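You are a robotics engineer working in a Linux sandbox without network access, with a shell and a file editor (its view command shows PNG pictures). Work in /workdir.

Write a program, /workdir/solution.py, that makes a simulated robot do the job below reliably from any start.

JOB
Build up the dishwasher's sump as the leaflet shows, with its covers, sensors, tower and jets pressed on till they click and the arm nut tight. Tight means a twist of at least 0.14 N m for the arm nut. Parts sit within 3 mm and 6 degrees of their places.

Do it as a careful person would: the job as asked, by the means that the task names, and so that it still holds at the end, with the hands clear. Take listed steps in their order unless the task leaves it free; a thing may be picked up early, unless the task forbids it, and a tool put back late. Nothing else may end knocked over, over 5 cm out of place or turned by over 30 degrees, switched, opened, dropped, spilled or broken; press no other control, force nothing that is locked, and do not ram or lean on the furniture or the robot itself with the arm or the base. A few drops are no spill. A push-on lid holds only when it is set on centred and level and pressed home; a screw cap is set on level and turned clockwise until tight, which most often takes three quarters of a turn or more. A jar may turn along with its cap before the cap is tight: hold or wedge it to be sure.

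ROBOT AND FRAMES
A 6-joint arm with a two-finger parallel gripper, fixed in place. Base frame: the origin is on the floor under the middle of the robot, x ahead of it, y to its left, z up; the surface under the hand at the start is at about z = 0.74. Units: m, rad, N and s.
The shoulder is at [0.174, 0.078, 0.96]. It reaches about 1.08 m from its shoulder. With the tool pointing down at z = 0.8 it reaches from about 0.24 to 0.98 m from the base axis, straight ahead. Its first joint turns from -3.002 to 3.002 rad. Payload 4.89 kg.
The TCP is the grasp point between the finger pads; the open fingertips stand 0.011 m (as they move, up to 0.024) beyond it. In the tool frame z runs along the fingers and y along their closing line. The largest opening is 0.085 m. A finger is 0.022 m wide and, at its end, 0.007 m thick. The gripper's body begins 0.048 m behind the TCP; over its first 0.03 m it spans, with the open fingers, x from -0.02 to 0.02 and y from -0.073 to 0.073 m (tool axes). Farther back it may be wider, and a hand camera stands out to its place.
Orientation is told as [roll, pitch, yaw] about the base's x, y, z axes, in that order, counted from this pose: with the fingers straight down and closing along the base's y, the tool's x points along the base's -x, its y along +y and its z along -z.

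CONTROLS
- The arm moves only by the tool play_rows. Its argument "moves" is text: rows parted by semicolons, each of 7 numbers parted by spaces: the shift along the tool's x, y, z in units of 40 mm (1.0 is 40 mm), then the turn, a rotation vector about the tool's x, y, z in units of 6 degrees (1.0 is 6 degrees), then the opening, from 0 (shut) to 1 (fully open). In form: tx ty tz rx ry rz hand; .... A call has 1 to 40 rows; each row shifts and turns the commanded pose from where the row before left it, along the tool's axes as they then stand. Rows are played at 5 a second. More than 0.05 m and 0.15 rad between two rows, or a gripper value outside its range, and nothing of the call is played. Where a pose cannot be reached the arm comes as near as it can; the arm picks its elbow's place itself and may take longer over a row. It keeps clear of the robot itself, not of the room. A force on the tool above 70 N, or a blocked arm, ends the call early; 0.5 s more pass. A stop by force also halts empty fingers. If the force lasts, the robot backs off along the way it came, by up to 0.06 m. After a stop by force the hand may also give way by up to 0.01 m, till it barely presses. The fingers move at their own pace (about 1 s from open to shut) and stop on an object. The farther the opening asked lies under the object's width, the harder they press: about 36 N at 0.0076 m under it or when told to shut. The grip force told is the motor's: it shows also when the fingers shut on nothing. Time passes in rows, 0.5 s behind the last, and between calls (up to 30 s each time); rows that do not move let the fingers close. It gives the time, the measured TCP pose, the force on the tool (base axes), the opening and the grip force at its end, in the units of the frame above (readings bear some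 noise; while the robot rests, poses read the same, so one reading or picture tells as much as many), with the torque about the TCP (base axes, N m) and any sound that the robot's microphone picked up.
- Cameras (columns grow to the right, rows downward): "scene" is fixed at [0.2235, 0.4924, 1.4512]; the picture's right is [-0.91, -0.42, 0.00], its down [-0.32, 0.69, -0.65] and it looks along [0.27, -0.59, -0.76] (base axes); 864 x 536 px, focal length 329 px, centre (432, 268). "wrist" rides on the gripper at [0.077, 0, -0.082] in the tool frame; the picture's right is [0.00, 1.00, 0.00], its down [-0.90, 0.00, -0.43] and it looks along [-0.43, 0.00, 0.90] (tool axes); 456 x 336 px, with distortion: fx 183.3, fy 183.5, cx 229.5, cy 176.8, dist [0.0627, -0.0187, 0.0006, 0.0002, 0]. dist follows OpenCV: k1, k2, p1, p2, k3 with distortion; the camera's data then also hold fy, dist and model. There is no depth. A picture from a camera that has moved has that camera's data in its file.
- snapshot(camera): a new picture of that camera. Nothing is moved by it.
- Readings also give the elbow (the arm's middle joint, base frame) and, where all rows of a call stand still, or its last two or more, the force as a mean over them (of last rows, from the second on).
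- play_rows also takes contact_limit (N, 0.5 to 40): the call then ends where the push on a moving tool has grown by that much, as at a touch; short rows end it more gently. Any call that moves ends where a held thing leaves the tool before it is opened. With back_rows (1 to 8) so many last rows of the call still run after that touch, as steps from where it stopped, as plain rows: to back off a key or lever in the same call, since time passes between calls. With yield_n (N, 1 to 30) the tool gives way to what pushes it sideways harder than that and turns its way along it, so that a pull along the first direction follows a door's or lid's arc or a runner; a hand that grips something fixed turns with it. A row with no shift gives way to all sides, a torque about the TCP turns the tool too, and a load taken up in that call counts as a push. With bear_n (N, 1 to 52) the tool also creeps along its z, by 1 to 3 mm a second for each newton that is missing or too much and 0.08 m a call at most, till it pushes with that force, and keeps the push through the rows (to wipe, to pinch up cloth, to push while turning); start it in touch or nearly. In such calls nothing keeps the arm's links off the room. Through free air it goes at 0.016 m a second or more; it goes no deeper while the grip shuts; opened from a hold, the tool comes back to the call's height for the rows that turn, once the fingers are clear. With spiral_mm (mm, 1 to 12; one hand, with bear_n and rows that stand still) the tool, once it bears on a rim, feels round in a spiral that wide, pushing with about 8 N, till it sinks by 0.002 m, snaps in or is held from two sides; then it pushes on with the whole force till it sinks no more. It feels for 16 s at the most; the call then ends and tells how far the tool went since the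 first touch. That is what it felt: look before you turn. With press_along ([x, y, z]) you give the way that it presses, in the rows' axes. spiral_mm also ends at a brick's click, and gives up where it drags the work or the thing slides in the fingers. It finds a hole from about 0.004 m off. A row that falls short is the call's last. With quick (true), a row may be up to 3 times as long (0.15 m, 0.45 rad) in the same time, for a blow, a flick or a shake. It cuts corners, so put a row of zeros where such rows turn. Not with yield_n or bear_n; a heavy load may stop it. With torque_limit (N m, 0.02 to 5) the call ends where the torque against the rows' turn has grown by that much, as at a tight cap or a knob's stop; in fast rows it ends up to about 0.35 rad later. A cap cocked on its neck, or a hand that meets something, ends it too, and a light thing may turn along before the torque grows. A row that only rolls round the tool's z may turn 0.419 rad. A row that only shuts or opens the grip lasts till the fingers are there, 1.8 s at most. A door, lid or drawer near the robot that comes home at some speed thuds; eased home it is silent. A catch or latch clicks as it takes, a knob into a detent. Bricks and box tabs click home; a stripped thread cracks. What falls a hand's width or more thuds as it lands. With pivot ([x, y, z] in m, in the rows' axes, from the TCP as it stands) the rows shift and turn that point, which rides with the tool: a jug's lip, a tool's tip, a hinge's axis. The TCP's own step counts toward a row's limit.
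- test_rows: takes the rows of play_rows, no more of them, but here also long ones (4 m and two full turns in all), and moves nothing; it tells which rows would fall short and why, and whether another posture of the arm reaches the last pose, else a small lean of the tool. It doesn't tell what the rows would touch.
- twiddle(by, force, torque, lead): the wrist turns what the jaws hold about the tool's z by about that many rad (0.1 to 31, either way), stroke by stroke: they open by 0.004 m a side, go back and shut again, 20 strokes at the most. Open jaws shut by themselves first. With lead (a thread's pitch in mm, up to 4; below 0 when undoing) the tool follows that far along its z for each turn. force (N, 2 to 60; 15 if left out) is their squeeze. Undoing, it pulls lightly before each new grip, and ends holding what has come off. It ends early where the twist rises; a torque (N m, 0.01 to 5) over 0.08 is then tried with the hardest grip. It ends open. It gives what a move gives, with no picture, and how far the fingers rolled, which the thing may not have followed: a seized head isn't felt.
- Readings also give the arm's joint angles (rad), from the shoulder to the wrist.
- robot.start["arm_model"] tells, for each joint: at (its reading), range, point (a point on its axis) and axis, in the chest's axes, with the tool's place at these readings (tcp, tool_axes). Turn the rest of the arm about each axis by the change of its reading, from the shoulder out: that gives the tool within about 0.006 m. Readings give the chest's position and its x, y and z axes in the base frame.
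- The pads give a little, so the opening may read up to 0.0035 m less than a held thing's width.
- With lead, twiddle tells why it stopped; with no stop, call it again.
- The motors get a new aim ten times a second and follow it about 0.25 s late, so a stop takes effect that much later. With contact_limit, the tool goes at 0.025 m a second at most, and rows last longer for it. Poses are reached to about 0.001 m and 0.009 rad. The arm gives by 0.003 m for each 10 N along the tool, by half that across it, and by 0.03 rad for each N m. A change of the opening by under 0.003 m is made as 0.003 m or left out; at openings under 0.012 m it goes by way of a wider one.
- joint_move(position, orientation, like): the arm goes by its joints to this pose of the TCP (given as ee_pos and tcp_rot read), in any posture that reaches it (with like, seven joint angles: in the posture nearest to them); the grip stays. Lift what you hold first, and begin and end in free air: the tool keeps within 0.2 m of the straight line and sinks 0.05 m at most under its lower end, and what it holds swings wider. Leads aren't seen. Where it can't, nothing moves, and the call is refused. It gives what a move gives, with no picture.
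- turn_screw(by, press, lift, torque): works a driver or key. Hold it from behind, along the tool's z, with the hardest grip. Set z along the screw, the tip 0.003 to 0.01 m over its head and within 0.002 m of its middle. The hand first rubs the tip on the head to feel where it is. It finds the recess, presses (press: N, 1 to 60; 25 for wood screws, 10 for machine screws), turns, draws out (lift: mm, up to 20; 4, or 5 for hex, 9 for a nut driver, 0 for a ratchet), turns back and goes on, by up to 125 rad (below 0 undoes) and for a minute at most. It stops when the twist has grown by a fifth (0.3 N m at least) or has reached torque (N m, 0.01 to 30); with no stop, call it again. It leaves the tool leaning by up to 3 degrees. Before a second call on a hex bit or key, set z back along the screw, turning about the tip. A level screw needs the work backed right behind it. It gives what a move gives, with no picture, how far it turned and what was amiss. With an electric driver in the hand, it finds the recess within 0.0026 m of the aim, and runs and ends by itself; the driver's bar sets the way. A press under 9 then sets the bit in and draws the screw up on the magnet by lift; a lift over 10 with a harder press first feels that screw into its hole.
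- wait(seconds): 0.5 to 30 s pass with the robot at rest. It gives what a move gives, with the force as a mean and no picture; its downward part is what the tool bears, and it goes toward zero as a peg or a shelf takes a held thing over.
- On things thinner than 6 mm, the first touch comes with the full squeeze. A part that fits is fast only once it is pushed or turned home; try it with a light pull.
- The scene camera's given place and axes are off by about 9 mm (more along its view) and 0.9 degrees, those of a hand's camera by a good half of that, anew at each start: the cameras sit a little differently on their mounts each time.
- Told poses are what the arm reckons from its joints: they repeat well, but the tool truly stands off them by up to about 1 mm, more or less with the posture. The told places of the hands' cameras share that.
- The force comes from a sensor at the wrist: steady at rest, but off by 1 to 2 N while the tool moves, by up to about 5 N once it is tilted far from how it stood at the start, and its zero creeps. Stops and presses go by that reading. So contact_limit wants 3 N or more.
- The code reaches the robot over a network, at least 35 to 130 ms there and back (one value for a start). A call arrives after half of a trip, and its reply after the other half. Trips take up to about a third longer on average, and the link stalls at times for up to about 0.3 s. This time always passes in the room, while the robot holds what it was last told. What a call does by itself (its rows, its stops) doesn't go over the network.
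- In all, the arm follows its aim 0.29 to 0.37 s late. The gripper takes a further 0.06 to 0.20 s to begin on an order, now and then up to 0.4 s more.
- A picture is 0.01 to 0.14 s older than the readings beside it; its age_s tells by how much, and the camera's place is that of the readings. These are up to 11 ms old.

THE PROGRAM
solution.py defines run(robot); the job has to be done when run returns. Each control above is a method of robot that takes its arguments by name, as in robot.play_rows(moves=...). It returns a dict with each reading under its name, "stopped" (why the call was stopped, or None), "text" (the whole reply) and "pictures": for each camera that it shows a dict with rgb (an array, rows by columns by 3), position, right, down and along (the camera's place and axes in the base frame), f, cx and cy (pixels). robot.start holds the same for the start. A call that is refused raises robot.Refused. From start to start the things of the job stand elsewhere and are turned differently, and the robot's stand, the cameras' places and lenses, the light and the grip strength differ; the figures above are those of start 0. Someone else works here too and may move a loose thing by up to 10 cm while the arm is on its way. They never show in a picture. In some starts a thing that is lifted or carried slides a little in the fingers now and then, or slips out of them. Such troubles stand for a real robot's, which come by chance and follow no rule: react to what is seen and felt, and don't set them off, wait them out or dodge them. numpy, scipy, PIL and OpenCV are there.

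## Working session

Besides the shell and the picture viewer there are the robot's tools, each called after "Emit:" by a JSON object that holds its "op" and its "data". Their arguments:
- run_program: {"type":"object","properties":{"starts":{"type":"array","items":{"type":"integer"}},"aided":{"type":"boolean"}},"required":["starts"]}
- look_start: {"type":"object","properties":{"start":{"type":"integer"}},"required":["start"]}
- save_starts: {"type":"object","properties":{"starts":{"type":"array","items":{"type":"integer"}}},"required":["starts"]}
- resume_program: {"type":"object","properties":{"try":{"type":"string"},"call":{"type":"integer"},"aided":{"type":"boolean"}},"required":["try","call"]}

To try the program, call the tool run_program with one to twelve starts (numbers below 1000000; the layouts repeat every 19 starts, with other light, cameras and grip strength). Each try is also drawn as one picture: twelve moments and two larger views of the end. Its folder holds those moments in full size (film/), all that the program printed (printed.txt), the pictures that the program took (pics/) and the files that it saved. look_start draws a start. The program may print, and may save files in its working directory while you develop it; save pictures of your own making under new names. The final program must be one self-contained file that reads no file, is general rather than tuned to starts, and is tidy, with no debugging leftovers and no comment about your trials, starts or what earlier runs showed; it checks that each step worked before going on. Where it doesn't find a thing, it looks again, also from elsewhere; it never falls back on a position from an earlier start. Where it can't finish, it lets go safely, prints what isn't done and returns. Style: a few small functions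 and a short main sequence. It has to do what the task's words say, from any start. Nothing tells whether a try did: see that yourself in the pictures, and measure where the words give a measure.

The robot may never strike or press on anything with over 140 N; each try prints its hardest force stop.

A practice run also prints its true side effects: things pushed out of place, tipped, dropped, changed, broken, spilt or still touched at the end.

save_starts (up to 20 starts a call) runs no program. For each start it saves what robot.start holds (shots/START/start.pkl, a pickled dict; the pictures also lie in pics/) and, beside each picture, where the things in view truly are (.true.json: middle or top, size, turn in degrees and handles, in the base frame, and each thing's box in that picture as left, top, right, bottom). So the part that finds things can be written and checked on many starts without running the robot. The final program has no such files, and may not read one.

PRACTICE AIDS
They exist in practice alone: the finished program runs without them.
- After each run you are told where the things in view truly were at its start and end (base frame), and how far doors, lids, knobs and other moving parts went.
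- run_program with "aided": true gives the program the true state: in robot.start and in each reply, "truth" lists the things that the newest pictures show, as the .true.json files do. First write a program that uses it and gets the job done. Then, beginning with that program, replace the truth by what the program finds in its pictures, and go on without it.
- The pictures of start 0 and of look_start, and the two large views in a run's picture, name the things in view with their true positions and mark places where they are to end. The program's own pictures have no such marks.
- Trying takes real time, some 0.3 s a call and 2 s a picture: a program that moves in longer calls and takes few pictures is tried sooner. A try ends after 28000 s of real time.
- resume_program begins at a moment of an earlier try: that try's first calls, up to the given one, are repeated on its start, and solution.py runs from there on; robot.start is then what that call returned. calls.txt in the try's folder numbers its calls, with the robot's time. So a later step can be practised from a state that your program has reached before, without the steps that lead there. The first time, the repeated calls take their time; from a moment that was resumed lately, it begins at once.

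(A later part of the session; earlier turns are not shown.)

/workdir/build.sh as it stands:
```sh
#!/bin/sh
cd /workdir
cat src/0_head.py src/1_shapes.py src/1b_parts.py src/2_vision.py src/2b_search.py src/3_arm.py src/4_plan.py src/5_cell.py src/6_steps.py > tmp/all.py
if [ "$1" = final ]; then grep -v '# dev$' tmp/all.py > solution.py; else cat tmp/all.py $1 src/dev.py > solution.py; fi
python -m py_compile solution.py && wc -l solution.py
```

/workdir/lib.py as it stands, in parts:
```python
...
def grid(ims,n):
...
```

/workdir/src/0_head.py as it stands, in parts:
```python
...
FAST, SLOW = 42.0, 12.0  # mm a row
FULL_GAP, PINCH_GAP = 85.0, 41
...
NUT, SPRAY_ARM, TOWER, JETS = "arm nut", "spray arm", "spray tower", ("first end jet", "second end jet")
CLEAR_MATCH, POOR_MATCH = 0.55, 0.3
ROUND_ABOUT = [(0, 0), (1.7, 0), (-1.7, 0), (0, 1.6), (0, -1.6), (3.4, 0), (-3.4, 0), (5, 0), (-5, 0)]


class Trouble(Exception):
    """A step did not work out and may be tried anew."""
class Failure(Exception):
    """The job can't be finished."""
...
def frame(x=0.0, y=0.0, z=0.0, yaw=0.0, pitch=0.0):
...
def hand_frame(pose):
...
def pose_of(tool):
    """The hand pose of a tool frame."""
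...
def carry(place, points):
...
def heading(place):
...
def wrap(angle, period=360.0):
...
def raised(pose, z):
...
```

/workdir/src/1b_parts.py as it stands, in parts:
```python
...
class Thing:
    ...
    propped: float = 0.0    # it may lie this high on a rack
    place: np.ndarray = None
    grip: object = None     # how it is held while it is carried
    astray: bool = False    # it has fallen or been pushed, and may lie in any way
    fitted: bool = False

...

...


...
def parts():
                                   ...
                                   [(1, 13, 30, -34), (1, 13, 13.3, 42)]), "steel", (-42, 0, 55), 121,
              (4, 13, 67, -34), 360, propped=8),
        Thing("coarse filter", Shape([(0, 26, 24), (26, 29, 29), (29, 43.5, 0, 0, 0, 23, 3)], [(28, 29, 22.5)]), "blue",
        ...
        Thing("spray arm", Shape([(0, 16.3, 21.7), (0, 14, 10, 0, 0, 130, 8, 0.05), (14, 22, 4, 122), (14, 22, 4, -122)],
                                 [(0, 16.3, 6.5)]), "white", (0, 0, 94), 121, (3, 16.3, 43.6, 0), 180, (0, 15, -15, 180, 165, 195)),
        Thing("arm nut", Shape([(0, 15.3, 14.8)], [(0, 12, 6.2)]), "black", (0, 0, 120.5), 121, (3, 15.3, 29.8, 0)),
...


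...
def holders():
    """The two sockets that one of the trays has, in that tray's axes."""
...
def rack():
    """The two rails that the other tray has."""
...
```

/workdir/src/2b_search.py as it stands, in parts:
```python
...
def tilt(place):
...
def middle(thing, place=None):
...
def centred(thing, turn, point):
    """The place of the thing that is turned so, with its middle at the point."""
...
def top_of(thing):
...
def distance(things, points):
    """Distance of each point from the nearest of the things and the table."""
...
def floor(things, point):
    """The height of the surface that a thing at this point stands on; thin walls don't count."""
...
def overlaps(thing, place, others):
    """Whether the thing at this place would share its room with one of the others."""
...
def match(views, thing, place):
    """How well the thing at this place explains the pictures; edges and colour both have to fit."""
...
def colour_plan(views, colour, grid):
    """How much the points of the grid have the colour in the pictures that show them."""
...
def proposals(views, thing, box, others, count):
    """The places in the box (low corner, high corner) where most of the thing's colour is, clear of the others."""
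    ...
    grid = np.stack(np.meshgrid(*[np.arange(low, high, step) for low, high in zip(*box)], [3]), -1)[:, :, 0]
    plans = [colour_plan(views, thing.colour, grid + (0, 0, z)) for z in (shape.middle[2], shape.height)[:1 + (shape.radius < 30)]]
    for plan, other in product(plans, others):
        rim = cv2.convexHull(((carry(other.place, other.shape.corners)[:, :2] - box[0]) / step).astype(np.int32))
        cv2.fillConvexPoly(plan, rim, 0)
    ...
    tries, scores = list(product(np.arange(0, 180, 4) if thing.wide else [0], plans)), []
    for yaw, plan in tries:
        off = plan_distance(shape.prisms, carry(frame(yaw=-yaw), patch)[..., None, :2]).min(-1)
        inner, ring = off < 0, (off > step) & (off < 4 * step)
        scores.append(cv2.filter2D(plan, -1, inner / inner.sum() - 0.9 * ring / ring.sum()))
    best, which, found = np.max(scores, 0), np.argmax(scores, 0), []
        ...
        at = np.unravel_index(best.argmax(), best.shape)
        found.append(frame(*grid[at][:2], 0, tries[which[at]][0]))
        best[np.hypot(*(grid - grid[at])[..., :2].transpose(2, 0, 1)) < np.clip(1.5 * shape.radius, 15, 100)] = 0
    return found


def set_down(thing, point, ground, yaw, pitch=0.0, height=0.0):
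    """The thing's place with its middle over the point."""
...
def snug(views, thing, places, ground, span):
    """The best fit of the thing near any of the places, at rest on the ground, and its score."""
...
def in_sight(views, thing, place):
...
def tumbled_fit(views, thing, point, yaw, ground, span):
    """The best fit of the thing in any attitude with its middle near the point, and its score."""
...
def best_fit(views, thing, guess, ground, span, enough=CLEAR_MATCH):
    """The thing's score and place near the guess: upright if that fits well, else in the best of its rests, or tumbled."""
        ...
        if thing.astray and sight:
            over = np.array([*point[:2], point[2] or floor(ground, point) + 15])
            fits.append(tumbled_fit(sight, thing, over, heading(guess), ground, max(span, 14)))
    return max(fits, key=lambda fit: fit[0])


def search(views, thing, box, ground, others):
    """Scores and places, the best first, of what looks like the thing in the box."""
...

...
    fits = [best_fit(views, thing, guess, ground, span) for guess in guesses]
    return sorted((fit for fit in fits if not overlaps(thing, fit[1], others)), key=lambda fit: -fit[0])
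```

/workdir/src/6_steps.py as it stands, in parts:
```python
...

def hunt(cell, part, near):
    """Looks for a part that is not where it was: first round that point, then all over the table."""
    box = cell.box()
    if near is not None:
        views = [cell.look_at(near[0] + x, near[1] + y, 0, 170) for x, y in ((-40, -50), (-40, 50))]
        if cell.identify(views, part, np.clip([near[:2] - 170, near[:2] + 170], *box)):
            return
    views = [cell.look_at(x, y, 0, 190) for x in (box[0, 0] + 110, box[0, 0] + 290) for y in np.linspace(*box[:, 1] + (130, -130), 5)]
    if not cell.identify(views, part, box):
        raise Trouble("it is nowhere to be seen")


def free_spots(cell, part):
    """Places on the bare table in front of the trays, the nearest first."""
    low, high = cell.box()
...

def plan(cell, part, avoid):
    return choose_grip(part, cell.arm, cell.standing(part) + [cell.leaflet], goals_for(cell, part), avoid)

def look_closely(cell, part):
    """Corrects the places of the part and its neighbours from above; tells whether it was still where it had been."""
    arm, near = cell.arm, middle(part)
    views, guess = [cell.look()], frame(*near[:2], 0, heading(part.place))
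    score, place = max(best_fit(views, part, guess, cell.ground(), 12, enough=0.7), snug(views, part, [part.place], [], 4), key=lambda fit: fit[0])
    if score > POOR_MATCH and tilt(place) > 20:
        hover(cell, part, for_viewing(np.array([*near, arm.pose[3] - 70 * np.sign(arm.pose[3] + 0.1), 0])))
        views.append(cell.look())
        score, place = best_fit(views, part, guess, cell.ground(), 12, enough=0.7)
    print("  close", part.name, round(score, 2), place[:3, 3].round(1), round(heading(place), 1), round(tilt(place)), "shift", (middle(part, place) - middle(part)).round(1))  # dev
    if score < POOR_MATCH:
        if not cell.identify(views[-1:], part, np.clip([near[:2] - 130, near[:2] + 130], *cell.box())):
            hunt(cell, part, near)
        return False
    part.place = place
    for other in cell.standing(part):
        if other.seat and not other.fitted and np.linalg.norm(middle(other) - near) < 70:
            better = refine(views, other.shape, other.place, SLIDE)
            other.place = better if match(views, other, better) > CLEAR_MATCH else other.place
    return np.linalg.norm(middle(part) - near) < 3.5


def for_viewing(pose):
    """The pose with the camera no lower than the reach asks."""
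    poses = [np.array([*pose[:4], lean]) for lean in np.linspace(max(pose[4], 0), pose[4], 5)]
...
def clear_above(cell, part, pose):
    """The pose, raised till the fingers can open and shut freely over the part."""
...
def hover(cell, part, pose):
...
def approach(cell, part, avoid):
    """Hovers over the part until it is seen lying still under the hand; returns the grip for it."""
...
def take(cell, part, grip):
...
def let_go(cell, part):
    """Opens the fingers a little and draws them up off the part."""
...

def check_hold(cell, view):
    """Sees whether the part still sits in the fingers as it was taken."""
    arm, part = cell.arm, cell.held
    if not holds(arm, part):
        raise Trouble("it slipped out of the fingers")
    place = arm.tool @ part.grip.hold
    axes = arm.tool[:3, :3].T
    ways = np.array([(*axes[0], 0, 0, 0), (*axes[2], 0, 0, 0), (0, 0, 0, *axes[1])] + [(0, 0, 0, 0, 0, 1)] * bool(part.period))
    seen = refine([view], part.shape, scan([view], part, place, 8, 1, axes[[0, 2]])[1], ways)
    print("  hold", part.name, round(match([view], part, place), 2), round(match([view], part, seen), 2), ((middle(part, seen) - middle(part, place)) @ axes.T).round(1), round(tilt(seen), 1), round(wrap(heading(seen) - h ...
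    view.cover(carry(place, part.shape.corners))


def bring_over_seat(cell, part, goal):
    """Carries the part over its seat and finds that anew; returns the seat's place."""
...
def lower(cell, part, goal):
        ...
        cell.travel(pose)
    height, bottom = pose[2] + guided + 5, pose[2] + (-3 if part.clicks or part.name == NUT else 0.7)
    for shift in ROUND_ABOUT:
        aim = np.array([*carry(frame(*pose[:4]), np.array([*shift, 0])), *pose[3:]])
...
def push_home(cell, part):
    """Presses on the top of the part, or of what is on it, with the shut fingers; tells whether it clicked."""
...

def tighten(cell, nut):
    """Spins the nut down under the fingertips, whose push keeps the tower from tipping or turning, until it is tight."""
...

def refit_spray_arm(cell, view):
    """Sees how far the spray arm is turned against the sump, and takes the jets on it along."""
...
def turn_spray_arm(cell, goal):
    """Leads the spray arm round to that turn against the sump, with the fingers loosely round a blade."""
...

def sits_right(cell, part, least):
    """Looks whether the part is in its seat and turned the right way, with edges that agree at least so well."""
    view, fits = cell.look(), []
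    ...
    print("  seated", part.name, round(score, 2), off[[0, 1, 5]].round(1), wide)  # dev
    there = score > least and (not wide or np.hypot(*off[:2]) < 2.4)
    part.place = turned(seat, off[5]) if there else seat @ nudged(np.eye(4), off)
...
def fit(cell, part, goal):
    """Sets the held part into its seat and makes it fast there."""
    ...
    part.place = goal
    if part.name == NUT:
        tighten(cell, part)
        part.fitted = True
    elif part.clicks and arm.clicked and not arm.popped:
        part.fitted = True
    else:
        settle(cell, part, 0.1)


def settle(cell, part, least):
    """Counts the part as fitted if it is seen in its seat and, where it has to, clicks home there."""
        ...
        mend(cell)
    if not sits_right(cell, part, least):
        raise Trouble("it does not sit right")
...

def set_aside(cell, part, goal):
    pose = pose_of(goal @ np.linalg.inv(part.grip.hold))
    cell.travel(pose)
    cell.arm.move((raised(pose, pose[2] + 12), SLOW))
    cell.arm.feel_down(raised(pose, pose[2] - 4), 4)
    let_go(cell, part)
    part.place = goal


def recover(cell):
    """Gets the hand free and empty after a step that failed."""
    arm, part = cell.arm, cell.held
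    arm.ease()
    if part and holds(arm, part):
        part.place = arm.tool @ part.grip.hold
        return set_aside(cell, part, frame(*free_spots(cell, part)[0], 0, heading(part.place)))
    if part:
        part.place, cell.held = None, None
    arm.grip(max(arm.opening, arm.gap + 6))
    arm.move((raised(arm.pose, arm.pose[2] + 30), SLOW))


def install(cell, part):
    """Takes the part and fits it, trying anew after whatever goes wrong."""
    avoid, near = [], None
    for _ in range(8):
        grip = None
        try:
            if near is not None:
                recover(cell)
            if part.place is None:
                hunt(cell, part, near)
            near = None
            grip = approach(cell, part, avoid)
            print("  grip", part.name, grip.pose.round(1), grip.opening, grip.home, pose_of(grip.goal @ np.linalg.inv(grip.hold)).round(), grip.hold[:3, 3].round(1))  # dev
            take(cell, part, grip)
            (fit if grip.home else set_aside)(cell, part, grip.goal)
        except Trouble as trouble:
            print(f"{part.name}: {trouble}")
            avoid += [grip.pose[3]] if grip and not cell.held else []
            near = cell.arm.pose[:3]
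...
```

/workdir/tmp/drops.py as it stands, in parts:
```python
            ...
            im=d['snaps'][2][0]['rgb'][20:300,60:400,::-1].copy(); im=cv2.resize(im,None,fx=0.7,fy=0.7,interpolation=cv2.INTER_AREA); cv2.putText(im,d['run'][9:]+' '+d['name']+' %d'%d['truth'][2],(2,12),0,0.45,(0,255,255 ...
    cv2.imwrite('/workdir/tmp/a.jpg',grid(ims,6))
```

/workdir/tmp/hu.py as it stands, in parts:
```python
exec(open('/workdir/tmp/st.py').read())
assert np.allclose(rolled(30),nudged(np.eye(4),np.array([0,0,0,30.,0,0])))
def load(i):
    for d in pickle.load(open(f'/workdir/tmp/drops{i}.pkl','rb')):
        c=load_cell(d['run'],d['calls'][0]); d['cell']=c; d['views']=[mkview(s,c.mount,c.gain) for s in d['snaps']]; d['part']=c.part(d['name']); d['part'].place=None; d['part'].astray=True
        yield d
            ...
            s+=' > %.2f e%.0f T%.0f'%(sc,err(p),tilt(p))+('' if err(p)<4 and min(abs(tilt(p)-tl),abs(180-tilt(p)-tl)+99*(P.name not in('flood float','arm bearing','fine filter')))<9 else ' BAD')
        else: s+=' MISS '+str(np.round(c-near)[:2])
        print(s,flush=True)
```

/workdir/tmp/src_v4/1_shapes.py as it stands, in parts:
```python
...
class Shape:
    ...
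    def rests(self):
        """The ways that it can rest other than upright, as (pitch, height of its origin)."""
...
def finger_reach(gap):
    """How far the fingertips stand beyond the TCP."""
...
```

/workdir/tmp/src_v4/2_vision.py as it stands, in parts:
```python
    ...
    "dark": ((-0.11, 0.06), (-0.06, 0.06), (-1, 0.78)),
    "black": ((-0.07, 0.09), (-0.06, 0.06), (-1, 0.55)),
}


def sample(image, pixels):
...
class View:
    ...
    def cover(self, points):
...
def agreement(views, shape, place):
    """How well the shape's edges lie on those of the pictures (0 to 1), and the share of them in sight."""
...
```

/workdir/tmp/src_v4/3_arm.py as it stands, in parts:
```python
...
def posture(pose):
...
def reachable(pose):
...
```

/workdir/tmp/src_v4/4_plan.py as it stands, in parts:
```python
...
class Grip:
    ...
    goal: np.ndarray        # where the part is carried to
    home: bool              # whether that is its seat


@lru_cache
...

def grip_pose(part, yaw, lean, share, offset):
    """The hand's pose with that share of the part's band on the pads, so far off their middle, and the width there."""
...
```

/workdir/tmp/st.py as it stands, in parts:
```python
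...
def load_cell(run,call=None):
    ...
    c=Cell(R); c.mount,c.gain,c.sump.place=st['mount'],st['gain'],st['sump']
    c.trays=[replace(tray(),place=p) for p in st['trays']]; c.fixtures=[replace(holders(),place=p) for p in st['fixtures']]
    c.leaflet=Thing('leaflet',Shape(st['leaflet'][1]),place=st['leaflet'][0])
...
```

```bash
cd /workdir && python - <<'E'
def sub(f,a,b,n=1):
    s=open(f).read(); assert s.count(a)>=1,(f,a); assert n!=1 or s.count(a)==1,(f,a,s.count(a)); open(f,'w').write(s.replace(a,b))
f='src/2b_search.py'
sub(f,'''    plans = [colour_plan(views, thing.colour, grid + (0, 0, z)) for z in (shape.middle[2], shape.height)[:1 + (shape.radius < 30)]]
    for plan, other in product(plans, others):
''','''    heights = (12, 32, 52, 72, 92) if thing.astray else (shape.middle[2], shape.height)[:1 + (shape.radius < 30)]
    plans = {z: colour_plan(views, thing.colour, grid + (0, 0, z)) for z in heights}
    for plan, other in product(plans.values(), others):
''')
sub(f,'''    for yaw, plan in tries:''','''    for yaw, z in tries:''')
sub(f,'''cv2.filter2D(plan, -1,''','''cv2.filter2D(plans[z], -1,''')
sub(f,'''        found.append(frame(*grid[at][:2], 0, tries[which[at]][0]))
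''','''        yaw, z = tries[which[at]]
        found.append(frame(*grid[at][:2], z + 3, yaw))
''')
sub(f,'''            over = np.array([*point[:2], point[2] or floor(ground, point) + 15])
            fits.append(tumbled_fit(sight, thing, over, heading(guess), ground, max(span, 14)))
''','''            fits.append(tumbled_fit(sight, thing, point, heading(guess), ground, max(span, 14)))
''')
sub(f,'''    guesses = proposals(views, thing, box, others + ground[:1], 6 if thing.wide else 16)
    guesses = guesses if thing.wide else sorted(guesses, key=promise)[-4:]
''','''    if thing.astray:
        guesses = proposals(views, thing, box, [other for other in others if other.colour == thing.colour and not thing.wide], 12)
    else:
        guesses = proposals(views, thing, box, others + ground[:1], 6 if thing.wide else 16)
        guesses = guesses if thing.wide else sorted(guesses, key=promise)[-4:]
''')
sub('src/6_steps.py','frame(*near[:2], 0, heading(part.place))','frame(*near, heading(part.place))')
E
(python tmp/hu.py 0 > tmp/h0 2>&1 &  python tmp/hu.py 1 > tmp/h1 2>&1; wait); python tmp/hu.py 2 > tmp/h2 2>&1; cat tmp/h[012] | sort -k2,3 | grep -vE 'e[012] T[0-9]+$' 
```

```text
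20 arm bearing 0.45,0.45 e45 T75/70 z33 10s MISS [-14.  22.]
21 arm bearing 0.49,0.37 e96 T97/0 z7 11s MISS [-27. 118.]
27 arm bearing 0.42,0.4 e126 T52/180 z3 10s MISS [16. 13.]
20 arm nut gone ['0.48', '0.44']
21 arm nut gone ['0.48', '0.38']
24 arm nut gone ['0.46', '0.44']
28 arm nut gone ['0.56', '0.37']
24 coarse filter 0.51,0.51 e1 T123/80 z28 5s > 0.39 e4 T171 BAD
25 coarse filter 0.56 e2 T80/80 z28 2s > 0.57 e4 T76
34 coarse filter 0.58 e2 T0/150 z24 0s > 0.65 e1 T161 BAD
19 drain cover 0.58,0.46 e5 T0/166 z19 10s > 0.72 e1 T14 BAD
26 drain cover 0.66,0.32 e1 T39/142 z22 10s > 0.68 e1 T37 BAD
34 drain cover 0.71,0.3 e2 T45/135 z23 12s > 0.73 e2 T47 BAD
19 drain rotor 0.36,0.35 e223 T129/74 z12 18s MISS [ 12. -44.]
34 drain rotor 0.46,0.44 e167 T39/74 z12 19s MISS [ 0. -3.]
19 fine filter 0.29,0.28 e157 T102/180 z28 10s MISS [-62.  33.]
26 fine filter 0.4,0.3 e197 T43/0 z45 11s MISS [3. 8.]
34 fine filter 0.36,0.33 e84 T131/90 z33 10s MISS [ 85. 197.]
36 fine filter 0.39,0.36 e161 T0/6 z35 12s MISS [ 3. 12.]
20 first end jet gone ['0.56', '0.42']
21 first end jet gone ['0.54', '0.54']
23 first end jet gone ['0.53', '0.52']
24 first end jet gone ['0.57', '0.33']
25 first end jet gone ['0.55', '0.55']
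27 first end jet gone ['0.46', '0.26']
28 first end jet gone ['0.45', '0.45']
19 flat screen 0.24,0.18 e91 T180/6 z24 13s MISS [ 24. -30.]
34 flat screen 0.31,0.29 e66 T0/0 z18 14s MISS [ 21. -15.]
36 flat screen 0.28,0.24 e66 T0/15 z28 21s MISS [  6. -37.]
23 spray arm 0.51,0.2 e1 T89/90 z26 9s > 0.53 e3 T90
24 spray arm 0.3,0.29 e11 T180/90 z26 11s > 0.23 e12 T180 BAD
19 spray tower gone ['0.43', '0.21']
22 spray tower gone ['0.42', '0.3']
26 spray tower gone ['0.49', '0.18']
34 spray tower gone ['0.25', '0.23']
36 spray tower gone ['0.34', '0.23']
19 valve cap 0.5,0.47 e162 T0/90 z20 11s MISS [ 10. -82.]
26 valve cap 0.67,0.38 e1 T0/180 z10 9s > 0.64 e1 T0 BAD
34 valve cap 0.52,0.48 e227 T0/90 z20 12s MISS [ 32. -45.]
```

```bash
cd /workdir && cat > tmp/b.py <<'E'
exec(open('/workdir/tmp/st.py').read())
ims=[]
for i in range(3):
  for d in pickle.load(open(f'/workdir/tmp/drops{i}.pkl','rb')):
    if d['name']=='spray tower' or (d['name'] in('fine filter','flat screen') and d['run'][9:] in('34',)) or (d['name']=='spray arm' and d['run'][9:] in('24',)):
      for s in d['snaps'][:2]:
        im=s[0]['rgb'][:,:,::-1].copy(); cv2.putText(im,d['run'][9:]+' '+d['name'],(2,12),0,0.5,(0,255,255)); ims.append(im)
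cv2.imwrite('/workdir/tmp/a.jpg',grid(ims,4))
E
python tmp/b.py
```

```text
(no output)
```

View /workdir/tmp/a.jpg

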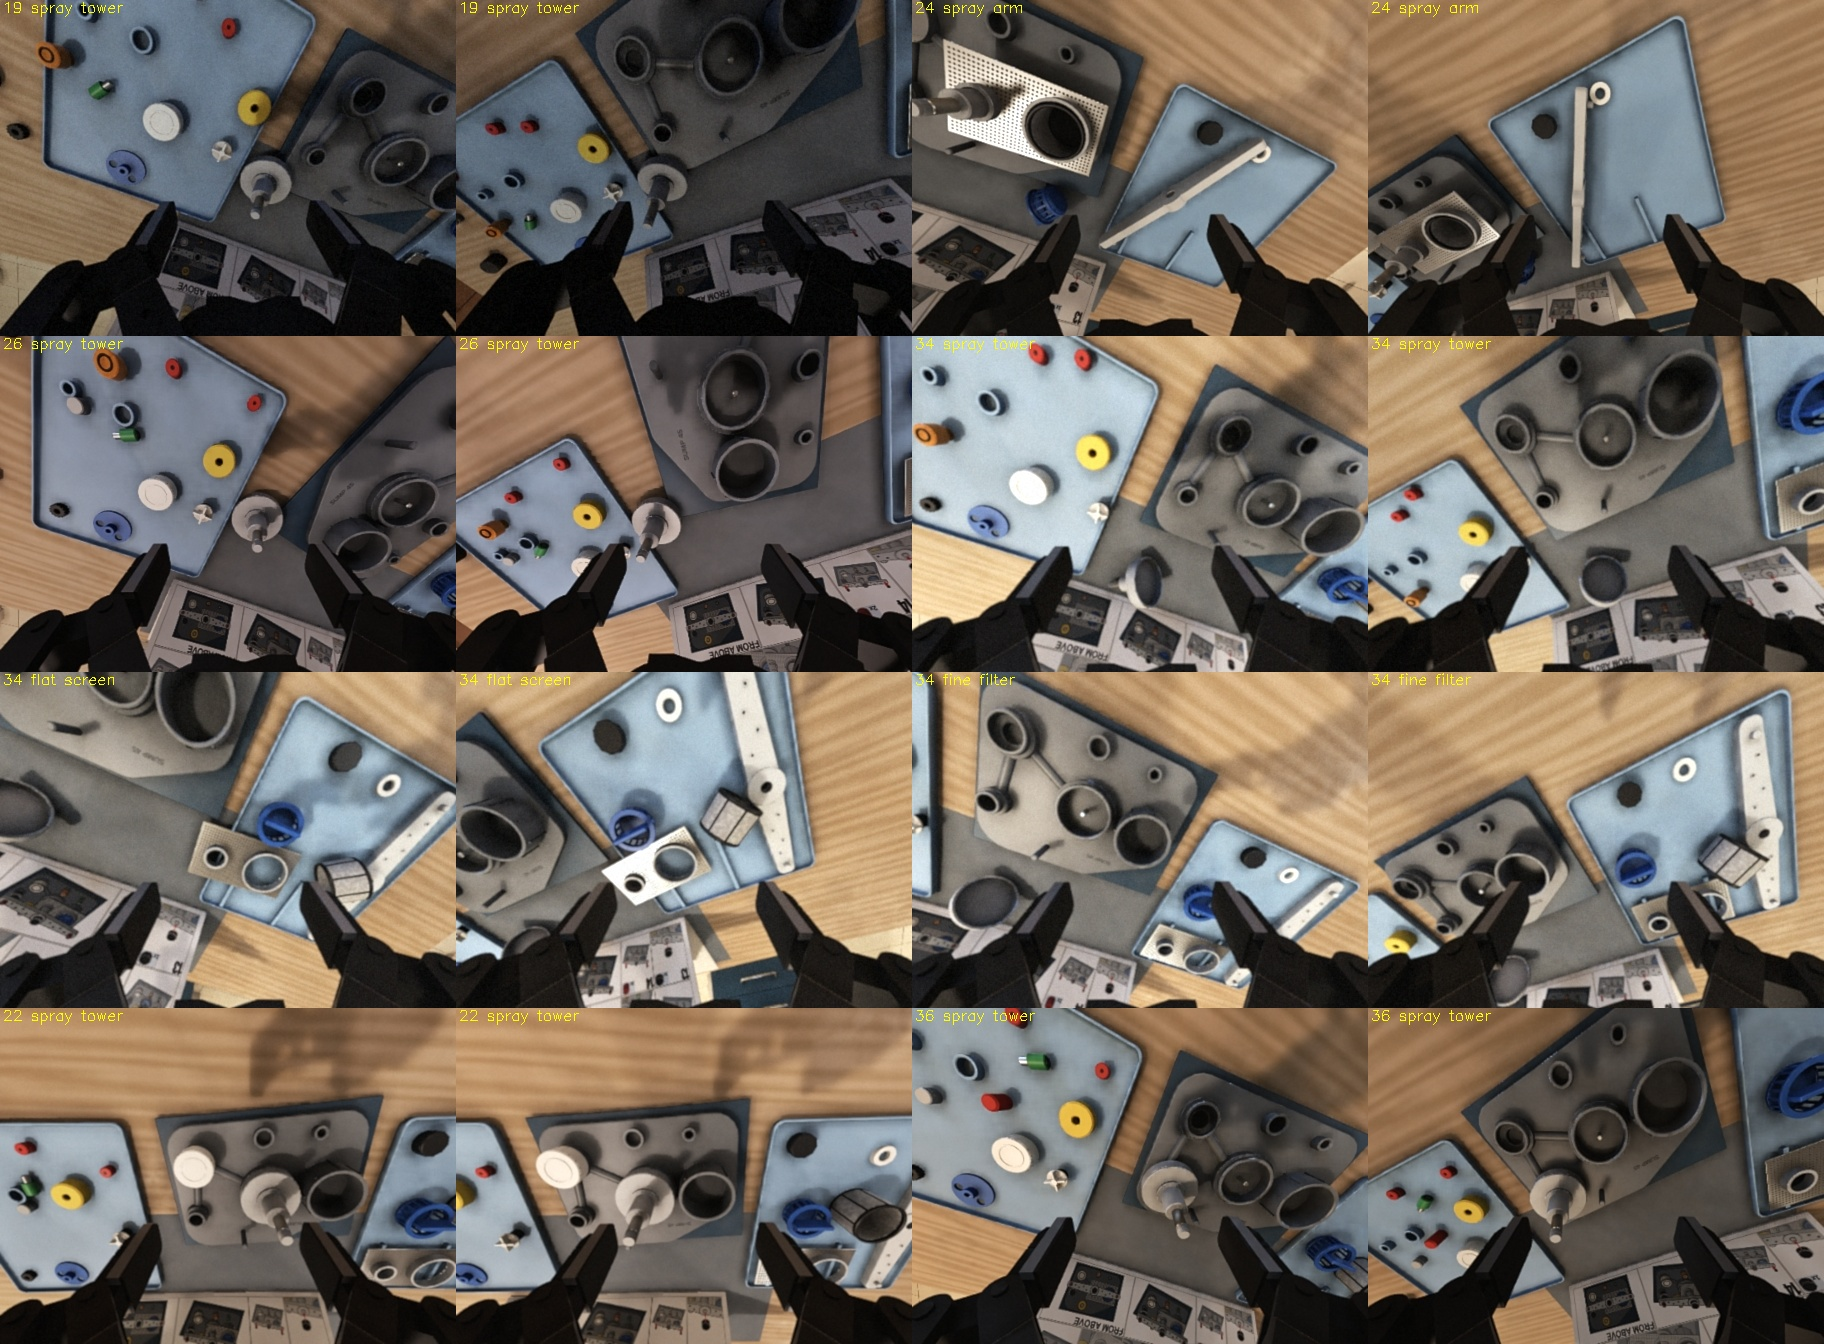

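```bash
cd /workdir && grep -h 'seated \(diverter disc\|drain rotor\|coarse\|flat\)' runs/01[3-9]*/log.txt runs/02*/log.txt | awk '{$1="";print}' | sort | tr '\n' ';' | cut -c1-2500; python - <<'E'
def sub(f,a,b,n=1):
    s=open(f).read(); assert s.count(a)>=1,(f,a); assert n!=1 or s.count(a)==1,(f,a,s.count(a)); open(f,'w').write(s.replace(a,b))
def cut(f,a,b,new):
    s=open(f).read(); i=s.index(a); j=s.index(b,i) if b else len(s); open(f,'w').write(s[:i]+new+s[j:])
f='src/1b_parts.py'
sub(f,'''    astray: bool = False    # it has fallen or been pushed, and may lie in any way
''','''    astray: tuple = ()      # where it fell or was pushed; from then on it may lie in any way
''')
sub(f,'''    place: np.ndarray = None
''','''    spare: tuple = ()       # further bands of a wide part, good only for setting it aside
    place: np.ndarray = None
''')
sub(f,'(4, 13, 67, -34), 360, propped=8)','(4, 13, 67, -34), 360, propped=8, spare=((4, 13, 34.4, 42),))')
sub(f,'''(3, 16.3, 43.6, 0), 180, (0, 15, -15, 180, 165, 195)),''','''(3, 16.3, 43.6, 0), 180, (0, 15, -15, 180, 165, 195),
              spare=tuple((2, 14, 37 - abs(aside) / 10, aside) for aside in (45, -45, 70, -70, 95, -95))),''')
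f='src/2b_search.py'
cut(f,'def search(',None,'''def likely_places(views, thing, box, ground, others):
    """Where in the box to try the thing: where its colour is and, if it went astray, round about where it did."""
    def promise(guess):
        place = set_down(thing, guess[:3, 3], ground, heading(guess))
        return scan(in_sight(views, thing, place), thing, place, 22 if thing.shape.radius > 28 else 12, 2)[0]

    if not thing.astray:
        guesses = proposals(views, thing, box, others + ground[:1], 6 if thing.wide else 16)
        return guesses if thing.wide else sorted(guesses, key=promise)[-4:]
    alike = [other for other in others if KIN.get(other.colour, other.colour) == KIN.get(thing.colour, thing.colour)]
    guesses = proposals(views, thing, box, [other for other in alike if not (thing.wide and other.fitted)], 10)
    points = [np.add(thing.astray, shift) for shift in product((-38, 0, 38), repeat=2)] * (not thing.wide)
    return guesses + [frame(*point, floor(ground, point) + thing.shape.middle[2]) for point in points]


def search(views, thing, box, ground, others):
    """Scores and places, the best first, of what looks like the thing in the box."""
    span = 22 if thing.shape.radius > 28 or thing.astray else 12
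    fits = [best_fit(views, thing, guess, ground, span) for guess in likely_places(views, thing, box, ground, others)]

    def rank(fit):
        return -fit[0] + (min(np.hypot(*middle(thing, fit[1])[:2] - thing.astray), 200) / 1400 if thing.astray else 0)

    return sorted((fit for fit in fits if not overlaps(thing, fit[1], others)), key=rank)
''')
sub('src/2_vision.py','''(-1, 0.55)),
}
''','''(-1, 0.55)),
}
KIN = {"steel": "white", "grey": "white", "dark": "black"}
''')
f='src/4_plan.py'
sub(f,'''    home: bool              # whether that is its seat
''','''    home: bool              # whether that is its seat
    sag: float = 0.0        # how far the part has slid down in the fingers
''')
cut(f,'def grip_pose(',None,'''def squared(part, yaw):
    """The part's place once pads that close across this yaw have turned it square to them."""
    x, y, z = part.place[:3, 2] @ frame(yaw=yaw)[:3, :3]
    if abs(y) > 0.9:
        return part.place
    turn = frame(yaw=yaw, pitch=np.degrees(np.arctan2(x, z)))
    spin = heading(turn.T @ part.place) if part.wide or part.period and tilt(part.place) < 1 else 0
    return centred(part, turn @ frame(yaw=spin), middle(part))


def grip_pose(part, place, band, yaw, lean, share, offset):
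    """The hand's pose with that share of the band on the pads, so far off their middle, and the width there."""
    bottom, top, width, aside = band
    turn, length = hand_frame((0, 0, 0, yaw, lean))[:3, :3], share * (top - bottom)
    along = abs(turn[:, 2] @ place[:3, 2])
    depth = length / 2 * along + 4.5 * (1 - along ** 2)
    centre = carry(place, np.array([aside, 0, top - length / 2]))
    if abs(turn[:, 1] @ place[:3, 2]) > 0.5:
        span = (carry(place, part.shape.corners) - centre) @ turn[:, 1]
        centre, width = centre + turn[:, 1] * (span.max() + span.min()) / 2, np.ptp(span)
    return np.array([*centre - turn @ (offset, 0, finger_reach(width) - depth), yaw, lean]), width


def spare_bands(part):
    """Bands that are good only for setting the part aside, each with a cost for lying off its middle."""
    if part.wide or not part.astray:
        return [(abs(band[3]) / 20, band) for band in part.spare]
    cuts = [(np.linspace(bottom, top, max(round((top - bottom) / 10), 1) + 1), 2 * radius)
            for bottom, top, radius, *rest in part.shape.prisms if not any(rest)]
    return [(abs(low + high - 2 * part.shape.middle[2]) / 12, (low, high, width, 0))
            for heights, width in cuts for low, high in zip(heights, heights[1:])]


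def grip_options(part, arm, avoid):
    """Ways to take the part, as (cost, exact, band, yaw, lean, share, offset); only an exact one leads to its seat."""
    axis, upright = part.place[:3, 2], tilt(part.place) < 1
    known = upright or not part.period and any(abs(tilt(part.place) - pitch) < 0.1 for pitch, _ in part.shape.rests() if pitch < 120)
    if part.skews and (upright or part.wide):
        yaws = np.degrees(np.arctan2(*part.place[1::-1, 0])) + np.array(part.skews)
    else:
        yaws = np.degrees(np.arctan2(axis[1], axis[0])) * (not upright) + np.arange(0, 360, 15)
    holds = [(abs(offset) * 0.4 + (1 - share) * 6, part.band, share, offset) for share in (1, 0.7, 0.45)
             for offset in (0, 3.5, -3.5, 7, -7) if upright or part.wide or not part.period]
    holds += [(2 + cost + abs(offset) * 0.4, band, 1, offset) for cost, band in spare_bands(part) for offset in (0, 6, -6)]
    for yaw in wrap(yaws):
        askew = abs(axis @ frame(yaw=yaw)[:3, 1])
        by_ends = askew > 0.9 and known
        leans = [0] * by_ends if askew > 0.4 else range(-40, 41, 10) if axis[2] > 0.94 else range(-45, 61, 5)
        for lean, (cost, band, share, offset) in product(leans, holds):
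            exact = known and askew < 0.02 and band is part.band
            cost += abs(wrap(yaw - arm.pose[3])) / 90 + abs(yaw) / 180 + max(0.1 * lean, -0.2 * lean) * (axis[2] > 0.94)
            cost += 6 * sum(abs(wrap(yaw - tried, 180)) < 20 for tried in avoid) + 15 * askew * (not by_ends) + ASIDE * (not exact)
            yield cost, exact, band, yaw, lean, share, offset


def choose_grip(part, arm, things, goals, avoid):
    """The best way to take the part and set it at one of the goals (cost, place, home), clear of the things."""
    known, places = {}, np.array([place for _, place, _ in goals])

    def set_down_cost(pose, gap, goal, home):
        if not reachable(pose):
            return np.inf, None
        key = tuple(pose.round(1))
        if key not in known:
            known[key] = tightness(clearance(things, pose, gap))
        return known[key], (goal, home)

    def grip_cost(exact, band, yaw, *stance):
        place = squared(part, yaw)
        pose, width = grip_pose(part, place, band, yaw, *stance)
        narrow, wide = round(width + 6), min(round(width + 13), FULL_GAP)
        if narrow > FULL_GAP or not reachable(pose) or not reachable(raised(pose, pose[2] + 60)):
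            return np.inf, None
        tight = tightness(clearance(things + [part], pose, narrow))
        if tight > 40:
            return np.inf, None
        hold, options = np.linalg.inv(hand_frame(pose)) @ place, []
        tools = places @ np.linalg.inv(hold)
        leans = np.degrees(np.arctan2(tools[:, 2, 0], -tools[:, 2, 2]))
        for i in np.flatnonzero((abs(tools[:, 2, 1]) < 0.02) & (-46 < leans) & (leans < 61)):
            (cost, goal, home), put = goals[i], pose_of(tools[i])
            screwed = home and part.name == NUT
            if (exact or not home) and not (screwed and (stance[0] or stance[2])):
                roll = abs(posture(put)[2] + 150) / 30 if screwed else abs(wrap(put[3] - yaw)) / 120 + abs(put[3]) / 240
                options.append((cost + roll - ASIDE * (not exact), put, narrow, goal, home))
        cost, outcome = cheapest(options, set_down_cost)
        roomy = tightness(clearance(things + [part], pose, wide)) < tight + 1.5
        return tight + cost + 1.5 * (not roomy), outcome and Grip(pose, width, wide if roomy else narrow, hold, *outcome)

    return cheapest(grip_options(part, arm, avoid), grip_cost)[1]

''')
sub('src/0_head.py','CLEAR_MATCH, POOR_MATCH = 0.55, 0.3\n','CLEAR_MATCH, POOR_MATCH = 0.55, 0.3\nASIDE = 15  # the least cost of a grip that only leads to a spot on the table\n')
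f='src/6_steps.py'
cut(f,'def free_spots(','def plan(','''def spots_for(cell, part, pitch=0.0):
    """The roomiest places near the part, on the bare table in front of the trays, with its axis at that pitch."""
    (front, right), (_, left) = cell.box()
    things, places = cell.standing(part), []
    for x, y in product((front + 40, front), np.arange(right + 240, left - 240, 50)):
        turns = [centred(part, frame(yaw=yaw, pitch=pitch), np.array([x, y, 0])) for yaw in range(0, 360, 45)]
        turns = [frame(z=-carry(turn, part.shape.corners)[:, 2].min()) @ turn for turn in turns if not part.wide or abs(turn[0, 0]) < 0.1]
        rim = carry(turns[0], part.shape.corners)
        room = min(thing.shape.distance(carry(np.linalg.inv(thing.place), rim)).min() for thing in things)
        places.append((np.hypot(*middle(part)[:2] - (x, y)) + 50 * max(45 - room, 0), turns))
    return [turn for _, turns in sorted(places, key=lambda found: found[0])[:2] for turn in turns]


def goals_for(cell, part):
    """Where the part may go next, as (cost, place, home): its seat, or else a spot where it comes to lie better."""
    goals = [(0, cell.seat_of(part, turn), True) for turn in range(0, 360, part.period or 15)]
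    righting = min(0.7 * np.degrees(np.arctan2(part.shape.prisms[0, 2], part.shape.middle[2])), 60)
    pitches = [(ASIDE + 15, pitch) for pitch, _ in part.shape.rests() if pitch < 120] + [(ASIDE + 8, righting)]
    pitches = [(cost, sign * pitch) for cost, pitch in pitches for sign in (1, -1) if tilt(part.place) > 20 and not part.wide]
    return goals + [(cost, place, False) for cost, pitch in [(ASIDE, 0), *pitches] for place in spots_for(cell, part, pitch)]


''')
cut(f,'def look_closely(','def for_viewing(','''def look_closely(cell, part):
    """Corrects the places of the part and its neighbours from above; tells whether it was still where it had been."""
    arm, near = cell.arm, middle(part)
    views, guess = [cell.look()], frame(*near, np.degrees(np.arctan2(*part.place[1::-1, 0])))
    score, place = max(best_fit(views, part, guess, cell.ground(), 12, enough=0.7), snug(views, part, [part.place], [], 4), key=lambda fit: fit[0])
    if part.astray or score > POOR_MATCH and tilt(place) > 20:
        hover(cell, part, for_viewing(np.array([*near, arm.pose[3] - 70 * np.sign(arm.pose[3] + 0.1), 0])))
        views.append(cell.look())
        score, place = best_fit(views, part, guess, cell.ground(), 12, enough=0.7)
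    print("  close", part.name, round(score, 2), place[:3, 3].round(1), round(heading(place), 1), round(tilt(place)), "shift", (middle(part, place) - middle(part)).round(1))  # dev
    part.place, part.astray = place, part.astray and tuple(near[:2])
    if score < POOR_MATCH + 0.15 * bool(part.astray):
        if not cell.identify(views, part, np.clip([near[:2] - 130, near[:2] + 130], *cell.box())):
            part.astray = tuple(near[:2])
            hunt(cell, part, near)
            return False
    for other in cell.standing(part):
        if other.seat and not other.fitted and np.linalg.norm(middle(other) - near) < 70:
            better = refine(views, other.shape, other.place, SLIDE)
            other.place = better if match(views, other, better) > CLEAR_MATCH else other.place
    return np.linalg.norm(middle(part) - near) < 3.5


''')
cut(f,'def check_hold(','def bring_over_seat(','''def check_hold(cell, view):
    """Sees whether the part is still in the fingers, and how far it has slid down in them."""
    arm, part = cell.arm, cell.held
    if not holds(arm, part):
        raise Trouble("it slipped out of the fingers")
    place = arm.tool @ part.grip.hold
    seen = scan([view], part, frame(z=-7) @ place, 8, 1, np.eye(3)[2:])[1]
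    if agreement([view], part.shape, seen)[0] > agreement([view], part.shape, place)[0] + 0.1:
        part.grip.sag = max(place[2, 3] - seen[2, 3], 0)
    print("  hold", part.name, round(agreement([view], part.shape, place)[0], 2), round(agreement([view], part.shape, seen)[0], 2), round(place[2, 3] - seen[2, 3]), round(part.grip.sag))  # dev
    view.cover(carry(frame(z=-part.grip.sag) @ place, part.shape.corners))


''')
sub(f,'''    height, bottom = pose[2] + guided + 5, pose[2] + (-3 if part.clicks or part.name == NUT else 0.7)
''','''    bottom = pose[2] + (-3 if part.clicks or part.name == NUT else 0.7)
    pose[2] += part.grip.sag
    height = pose[2] + guided + 5
''')
cut(f,'def tighten(','def refit_spray_arm(','''def resists(arm, zero):
    """Whether the nut under the fingertips stands the twist that counts as tight, with a margin for their rubbing."""
    twists = []
    for push in (15, 28, 41):
        arm.bear(push)
    while len(twists) < 5 and max(twists, default=0) < 0.22 and arm.joints[-1] < 162:
        arm.play([arm.row(roll=3)] * 2, bear_n=46)
        twists.append(arm.twist - zero)
    print("  X tight", np.round(twists, 2))  # dev
    return max(twists, default=0) > 0.19


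def tighten(cell):
    """Spins the nut down under the fingertips, whose push keeps the tower from tipping or turning, until it is tight."""
    arm, nut, reach = cell.arm, cell.part(NUT), finger_reach(12)
    pose = np.array([*nut.place[:2, 3], top_of(nut) + reach + 5, 0, 0])
    pose[3] = posture(pose)[1] + 160
    arm.opening = 12
    cell.travel(raised(pose, pose[2] + 12))
    for _ in range(12):
        arm.move((pose, SLOW))
        zero = arm.twist
        if not arm.feel_down(raised(pose, pose[2] - 12)):
            raise Trouble("the nut was not felt on the tower")
        arm.bear(15)
        arm.bear(28)
        stalled = not arm.play([arm.row(roll=23)] * 13, bear_n=30, torque_limit=0.18)
        nut.place[2, 3] = arm.pose[2] - reach - nut.shape.height
        print("  X spin", round(nut.place[2, 3], 1), arm.load().round(1), round(arm.twist - zero, 2), round(arm.joints[-1]), arm.popped, stalled)  # dev
        tight = nut.place[2, 3] < 113 and (stalled or arm.popped) and resists(arm, zero)
        arm.ease()
        pose[2] = top_of(nut) + reach + 5
        arm.play([arm.row((0, 0, 7))] * 2 + [arm.row()])
        arm.aim = arm.tool
        if tight:
            return arm.move((clear_above(cell, nut, arm.pose), SLOW))
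        arm.play([arm.row(roll=-23)] * int((arm.joints[-1] + 165) // 23))
    raise Failure("the nut does not come tight")


''')
sub(f,'''    if part.name == NUT:
        tighten(cell, part)
        part.fitted = True
    elif part.clicks and arm.clicked and not arm.popped:
        part.fitted = True
    else:
        settle(cell, part, 0.1)
''','''    if part.clicks and arm.clicked and not arm.popped:
        part.fitted = True
    else:
        settle(cell, part)
''')
sub(f,'def settle(cell, part, least):','def settle(cell, part):')
sub(f,'if not sits_right(cell, part, least):','if not sits_right(cell, part):')
sub(f,'''def sits_right(cell, part, least):
    """Looks whether the part is in its seat and turned the right way, with edges that agree at least so well."""''','''def sits_right(cell, part):
    """Looks whether the part is in its seat and turned the right way."""''')
sub(f,'there = score > least and','there = score > 0.1 and')
cut(f,'def set_aside(',None,'''def set_aside(cell, part, goal):
    """Sets the held part down on the table, where it may tip or roll into a new rest."""
    arm, pose = cell.arm, pose_of(goal @ np.linalg.inv(part.grip.hold))
    cell.travel(pose)
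    arm.move((raised(pose, min(pose[2] + 35, arm.pose[2])), SLOW))
    arm.feel_down(raised(pose, pose[2] - 2), 4)
    let_go(cell, part)
    part.place, part.astray = goal, tuple(middle(part, goal)[:2])


def recover(cell):
    """Gets the hand free and empty after a step that failed."""
    arm, part = cell.arm, cell.held
    arm.ease()
    if part and holds(arm, part):
        part.place = arm.tool @ part.grip.hold
        return set_aside(cell, part, min(spots_for(cell, part), key=lambda spot: abs(pose_of(spot @ np.linalg.inv(part.grip.hold))[3])))
    if part:
        part.place, part.astray, cell.held = None, tuple(arm.pose[:2]), None
    arm.grip(max(arm.opening, arm.gap + 6))
    arm.move((raised(arm.pose, arm.pose[2] + 30), SLOW))


def install(cell, part):
    """Takes the part and fits it, trying anew after whatever goes wrong."""
    avoid, upset = [], False
    for _ in range(12):
        grip = None
        try:
            if upset:
                recover(cell)
            upset = False
            if part.place is None:
                hunt(cell, part, np.array(part.astray) if part.astray else None)
            grip = approach(cell, part, avoid)
            print("  grip", part.name, grip.pose.round(1), grip.opening, grip.home, pose_of(grip.goal @ np.linalg.inv(grip.hold)).round(), grip.hold[:3, 3].round(1), round(tilt(grip.goal)))  # dev
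            take(cell, part, grip)
            avoid, grip = [], None
            (fit if part.grip.home else set_aside)(cell, part, part.grip.goal)
        except Trouble as trouble:
            print(f"{part.name}: {trouble}")
            avoid += [grip.pose[3]] if grip else []
            upset, part.astray = True, part.astray if part.place is None else tuple(middle(part)[:2])
        if part.fitted:
            return persist(cell, mend)
    raise Failure(f"the {part.name} could not be fitted")


def square_up(cell):
    """Turns the spray arm as the leaflet shows it, and makes sure that the tower is still home."""
    turn_spray_arm(cell, 0)
    push_home(cell, cell.part(TOWER))
    cell.arm.popped = False


def persist(cell, step):
    for _ in range(3):
        try:
            return step(cell)
        except Trouble as trouble:
            print(f"{step.__name__}: {trouble}")
            recover(cell)
    raise Failure(f"the step {step.__name__} did not work out")


def run(robot):
    cell = Cell(robot)
    try:
        persist(cell, survey)
        for part in cell.parts:
            install(cell, part)
            if part.name == NUT:
                persist(cell, tighten)
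            if part.name in (NUT, JETS[-1]):
                persist(cell, square_up)
        print("The sump is built up.")
    except (Trouble, Failure, robot.Refused) as trouble:
        print(f"Stopped: {trouble}. Not fitted: {', '.join(part.name for part in cell.parts if not part.fitted) or 'none'}.")
    with suppress(Trouble, robot.Refused):
        recover(cell)
        cell.arm.move((raised(cell.arm.pose, max(cell.arm.pose[2], 230)), 2 * SLOW))
''')
sub('tmp/st.py',"c.fixtures=[replace(holders(),place=p) for p in st['fixtures']]","c.fixtures=[replace(t,place=p) for t,p in zip((holders(),rack()),st['fixtures'])]")
sub('tmp/hu.py',"astray=True","astray=tuple(d['near'][:2])")
E
./build.sh
```

```text
 coarse filter 0.57 [-0.7 -1.1 0.2] False; coarse filter 0.6 [-1. 0. 0.9] False; coarse filter 0.62 [-0. -0.1 -0.5] False; coarse filter 0.63 [-0.1 0. 0.6] False; coarse filter 0.64 [ 0. 0.7 -0. ] False; coarse filter 0.64 [ 0.6 -0.2 -0. ] False; coarse filter 0.66 [ 0.1 0.1 -0.1] False; coarse filter 0.66 [0.7 0.1 0. ] -0.3; coarse filter 0.67 [ 0.4 -0.2 0. ] 0.5; coarse filter 0.71 [1.3 0. 0.2] False; diverter disc 0.53 [-0.1 0.5 2.9] False; diverter disc 0.58 [ 1. 0. -1.5] False; diverter disc 0.59 [0.6 0.4 1.1] False; diverter disc 0.6 [0.3 0.8 1.8] False; diverter disc 0.62 [-0. 0.4 0.8] False; diverter disc 0.64 [-0.1 0.5 0.4] False; diverter disc 0.64 [0.4 0.4 8.6] False; diverter disc 0.65 [0.1 0.1 0.8] False; diverter disc 0.66 [ 0.2 0.3 -0.8] False; diverter disc 0.66 [-0.4 0.3 0.6] False; diverter disc 0.66 [-0.4 0.6 -1.5] False; diverter disc 0.66 [-0.6 0.2 0.3] False; diverter disc 0.66 [-0.8 -0.3 -0.5] False; diverter disc 0.66 [0.2 0.4 0. ] 1.6; diverter disc 0.66 [0.3 0.9 1.2] False; diverter disc 0.67 [-0.4 -0.1 5.6] False; diverter disc 0.67 [-0.6 0.7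 1.2] False; diverter disc 0.67 [-0.7 -0.2 2.9] False; diverter disc 0.7 [-0.2 0.3 0. ] -0.5; diverter disc 0.7 [0.1 0.6 1.8] False; drain rotor 0.51 [ 0.1 -0.2 0.1] False; drain rotor 0.52 [-0.2 0.2 0. ] 0.3; drain rotor 0.53 [ 0.3 0.1 -0.4] False; drain rotor 0.54 [-0. -0.7 -0.1] False; drain rotor 0.55 [ 0.1 -0.3 -0.5] False; drain rotor 0.56 [ 0. -0.1 0.3] False; drain rotor 0.56 [ 0.3 -0.4 0.4] False; drain rotor 0.56 [ 0.3 -0.5 1.1] False; drain rotor 0.56 [-0.2 -0.3 0.1] False; drain rotor 0.57 [0.1 0.6 0. ] 1.2; drain rotor 0.59 [ 0.1 -0.2 0.2] False; drain rotor 0.6 [ 0.1 -0. 0. ] False; drain rotor 0.6 [0.2 0.9 0. ] 0.8; drain rotor 0.6 [0.7 0.2 0.7] False; drain rotor 0.62 [0.7 0. 0.1] False; flat screen 0.12 [-0.4 -0.3 -0. ] False; flat screen 0.17 [-0.3 0.3 -0.5] False; flat screen 0.21 [0. 0.4 0. ] False; flat screen 0.26 [ 1.3 -1.1 -1. ] True; flat screen 0.3 [-0.1 -0. -0. ] False; flat screen 0.3 [-0.4 -0.3 -0.5] False; flat screen 0.37 [-0.8 0.2 -0.7] False; flat screen 0.37 [-1.4 0.3 0. ] 0.1; flat screen 0.38 [-0.6 -0.1 0.1] False; flat screen 0.39 [-0.4 0.3 0. ] 0.2; flat screen 0.41 [-0.7 -0.4 -0. ] False; flat screen 0.41 [-0.7 0.3 0.4] False; flat screen 0.42 [-0.6 0.1 -0.2] 0; flat screen 0.42 [0.4 0.1 0.6] False; flat screen 0.49 [ 0.7 -0.5 -0.4] 0; flat screen 0.49 [-0.2 -0.2 -0.1] 0; flat screen 0.52 [-0. -0.3 -0.3] 0; flat screen 0.55 [-0.2 -0. -0.4] 0; flat screen
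1717 solution.py
```

```bash
cd /workdir && cat > ed.py <<'E'
def sub(f,a,b,n=1):
    f='/workdir/src/'+f; s=open(f).read(); assert s.count(a)>=1,(f,a); assert n!=1 or s.count(a)==1,(f,a,s.count(a)); open(f,'w').write(s.replace(a,b))
def cut(f,a,b,new):
    f='/workdir/src/'+f; s=open(f).read(); i=s.index(a); j=s.index(b,i) if b else len(s); open(f,'w').write(s[:i]+new+s[j:])
E
python - <<'E'
from ed import *
f='6_steps.py'
sub(f,'''    if score < POOR_MATCH + 0.15 * bool(part.astray):
        if not cell.identify(views, part, np.clip([near[:2] - 130, near[:2] + 130], *cell.box())):
            part.astray = tuple(near[:2])
            hunt(cell, part, near)
            return False
''','''    doubtful = score < POOR_MATCH + 0.15 * bool(part.astray)
    if doubtful and not cell.identify(views, part, np.clip([near[:2] - 130, near[:2] + 130], *cell.box())):
        hunt(cell, part, near[:2])
        return False
''')
cut(f,'def hunt(','def spots_for(','''def hunt(cell, part, near):
    """Looks for a part that is not where it was: first round that point, if there is one, then all over the table."""
    box = cell.box()
    if len(near):
        views = [cell.look_at(near[0] - 40, near[1] + y, 0, 170) for y in (-50, 50)]
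        if cell.identify(views, part, np.clip(np.add.outer((-170, 170), near), *box), POOR_MATCH + 0.05):
            return
    views = [cell.look_at(x, y, 0, 190) for x in (box[0, 0] + 110, box[0, 0] + 290) for y in np.linspace(*box[:, 1] + (130, -130), 5)]
    if not cell.identify(views, part, box):
        part.astray = tuple(near if len(near) else box.mean(0))
        raise Trouble("it is nowhere to be seen")


''')
sub(f,'hunt(cell, part, np.array(part.astray) if part.astray else None)','hunt(cell, part, part.astray)')
sub(f,'''        return set_aside(cell, part, min(spots_for(cell, part), key=lambda spot: abs(pose_of(spot @ np.linalg.inv(part.grip.hold))[3])))
''','''        spot = min(spots_for(cell, part), key=lambda spot: abs(heading(spot @ np.linalg.inv(part.grip.hold))))
        return set_aside(cell, part, spot if part.grip.home else part.grip.goal)
''')
sub('../tmp/hu.py',"        else: s+=' MISS '","""            P.place=p; t0=time.time(); g=plan(cell,P,[])
            s+=' | '+(('y%.0f l%.0f w%.0f >T%.0f l%.0f %s'%(g.pose[3],g.pose[4],g.width,tilt(g.goal),pose_of(g.goal@np.linalg.inv(g.hold))[4],'home'*g.home)) if g else 'NOPLAN')+' %.0fs'%(time.time()-t0)
        else: s+=' MISS '""")
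E
./build.sh; (timeout 560 python tmp/plan.py 2 3 4 5 8 10 > tmp/o1 2>&1 &  timeout 560 python tmp/plan.py 11 12 13 14 16 18 > tmp/o2 2>&1; wait); cat tmp/o1 tmp/o2 | cut -c1-600
```

```text
1718 solution.py
Traceback (most recent call last):
  File "/workdir/tmp/plan.py", line 9, in <module>
    g=plan(cell,p,[])
  File "<string>", line 41, in plan
  File "<string>", line 147, in choose_grip
  File "<string>", line 49, in cheapest
  File "<string>", line 105, in grip_options
TypeError: can't multiply sequence by non-int of type 'numpy.bool'
Traceback (most recent call last):
  File "/workdir/tmp/plan.py", line 9, in <module>
    g=plan(cell,p,[])
  File "<string>", line 41, in plan
  File "<string>", line 147, in choose_grip
  File "<string>", line 49, in cheapest
  File "<string>", line 105, in grip_options
TypeError: can't multiply sequence by non-int of type 'numpy.bool'
```

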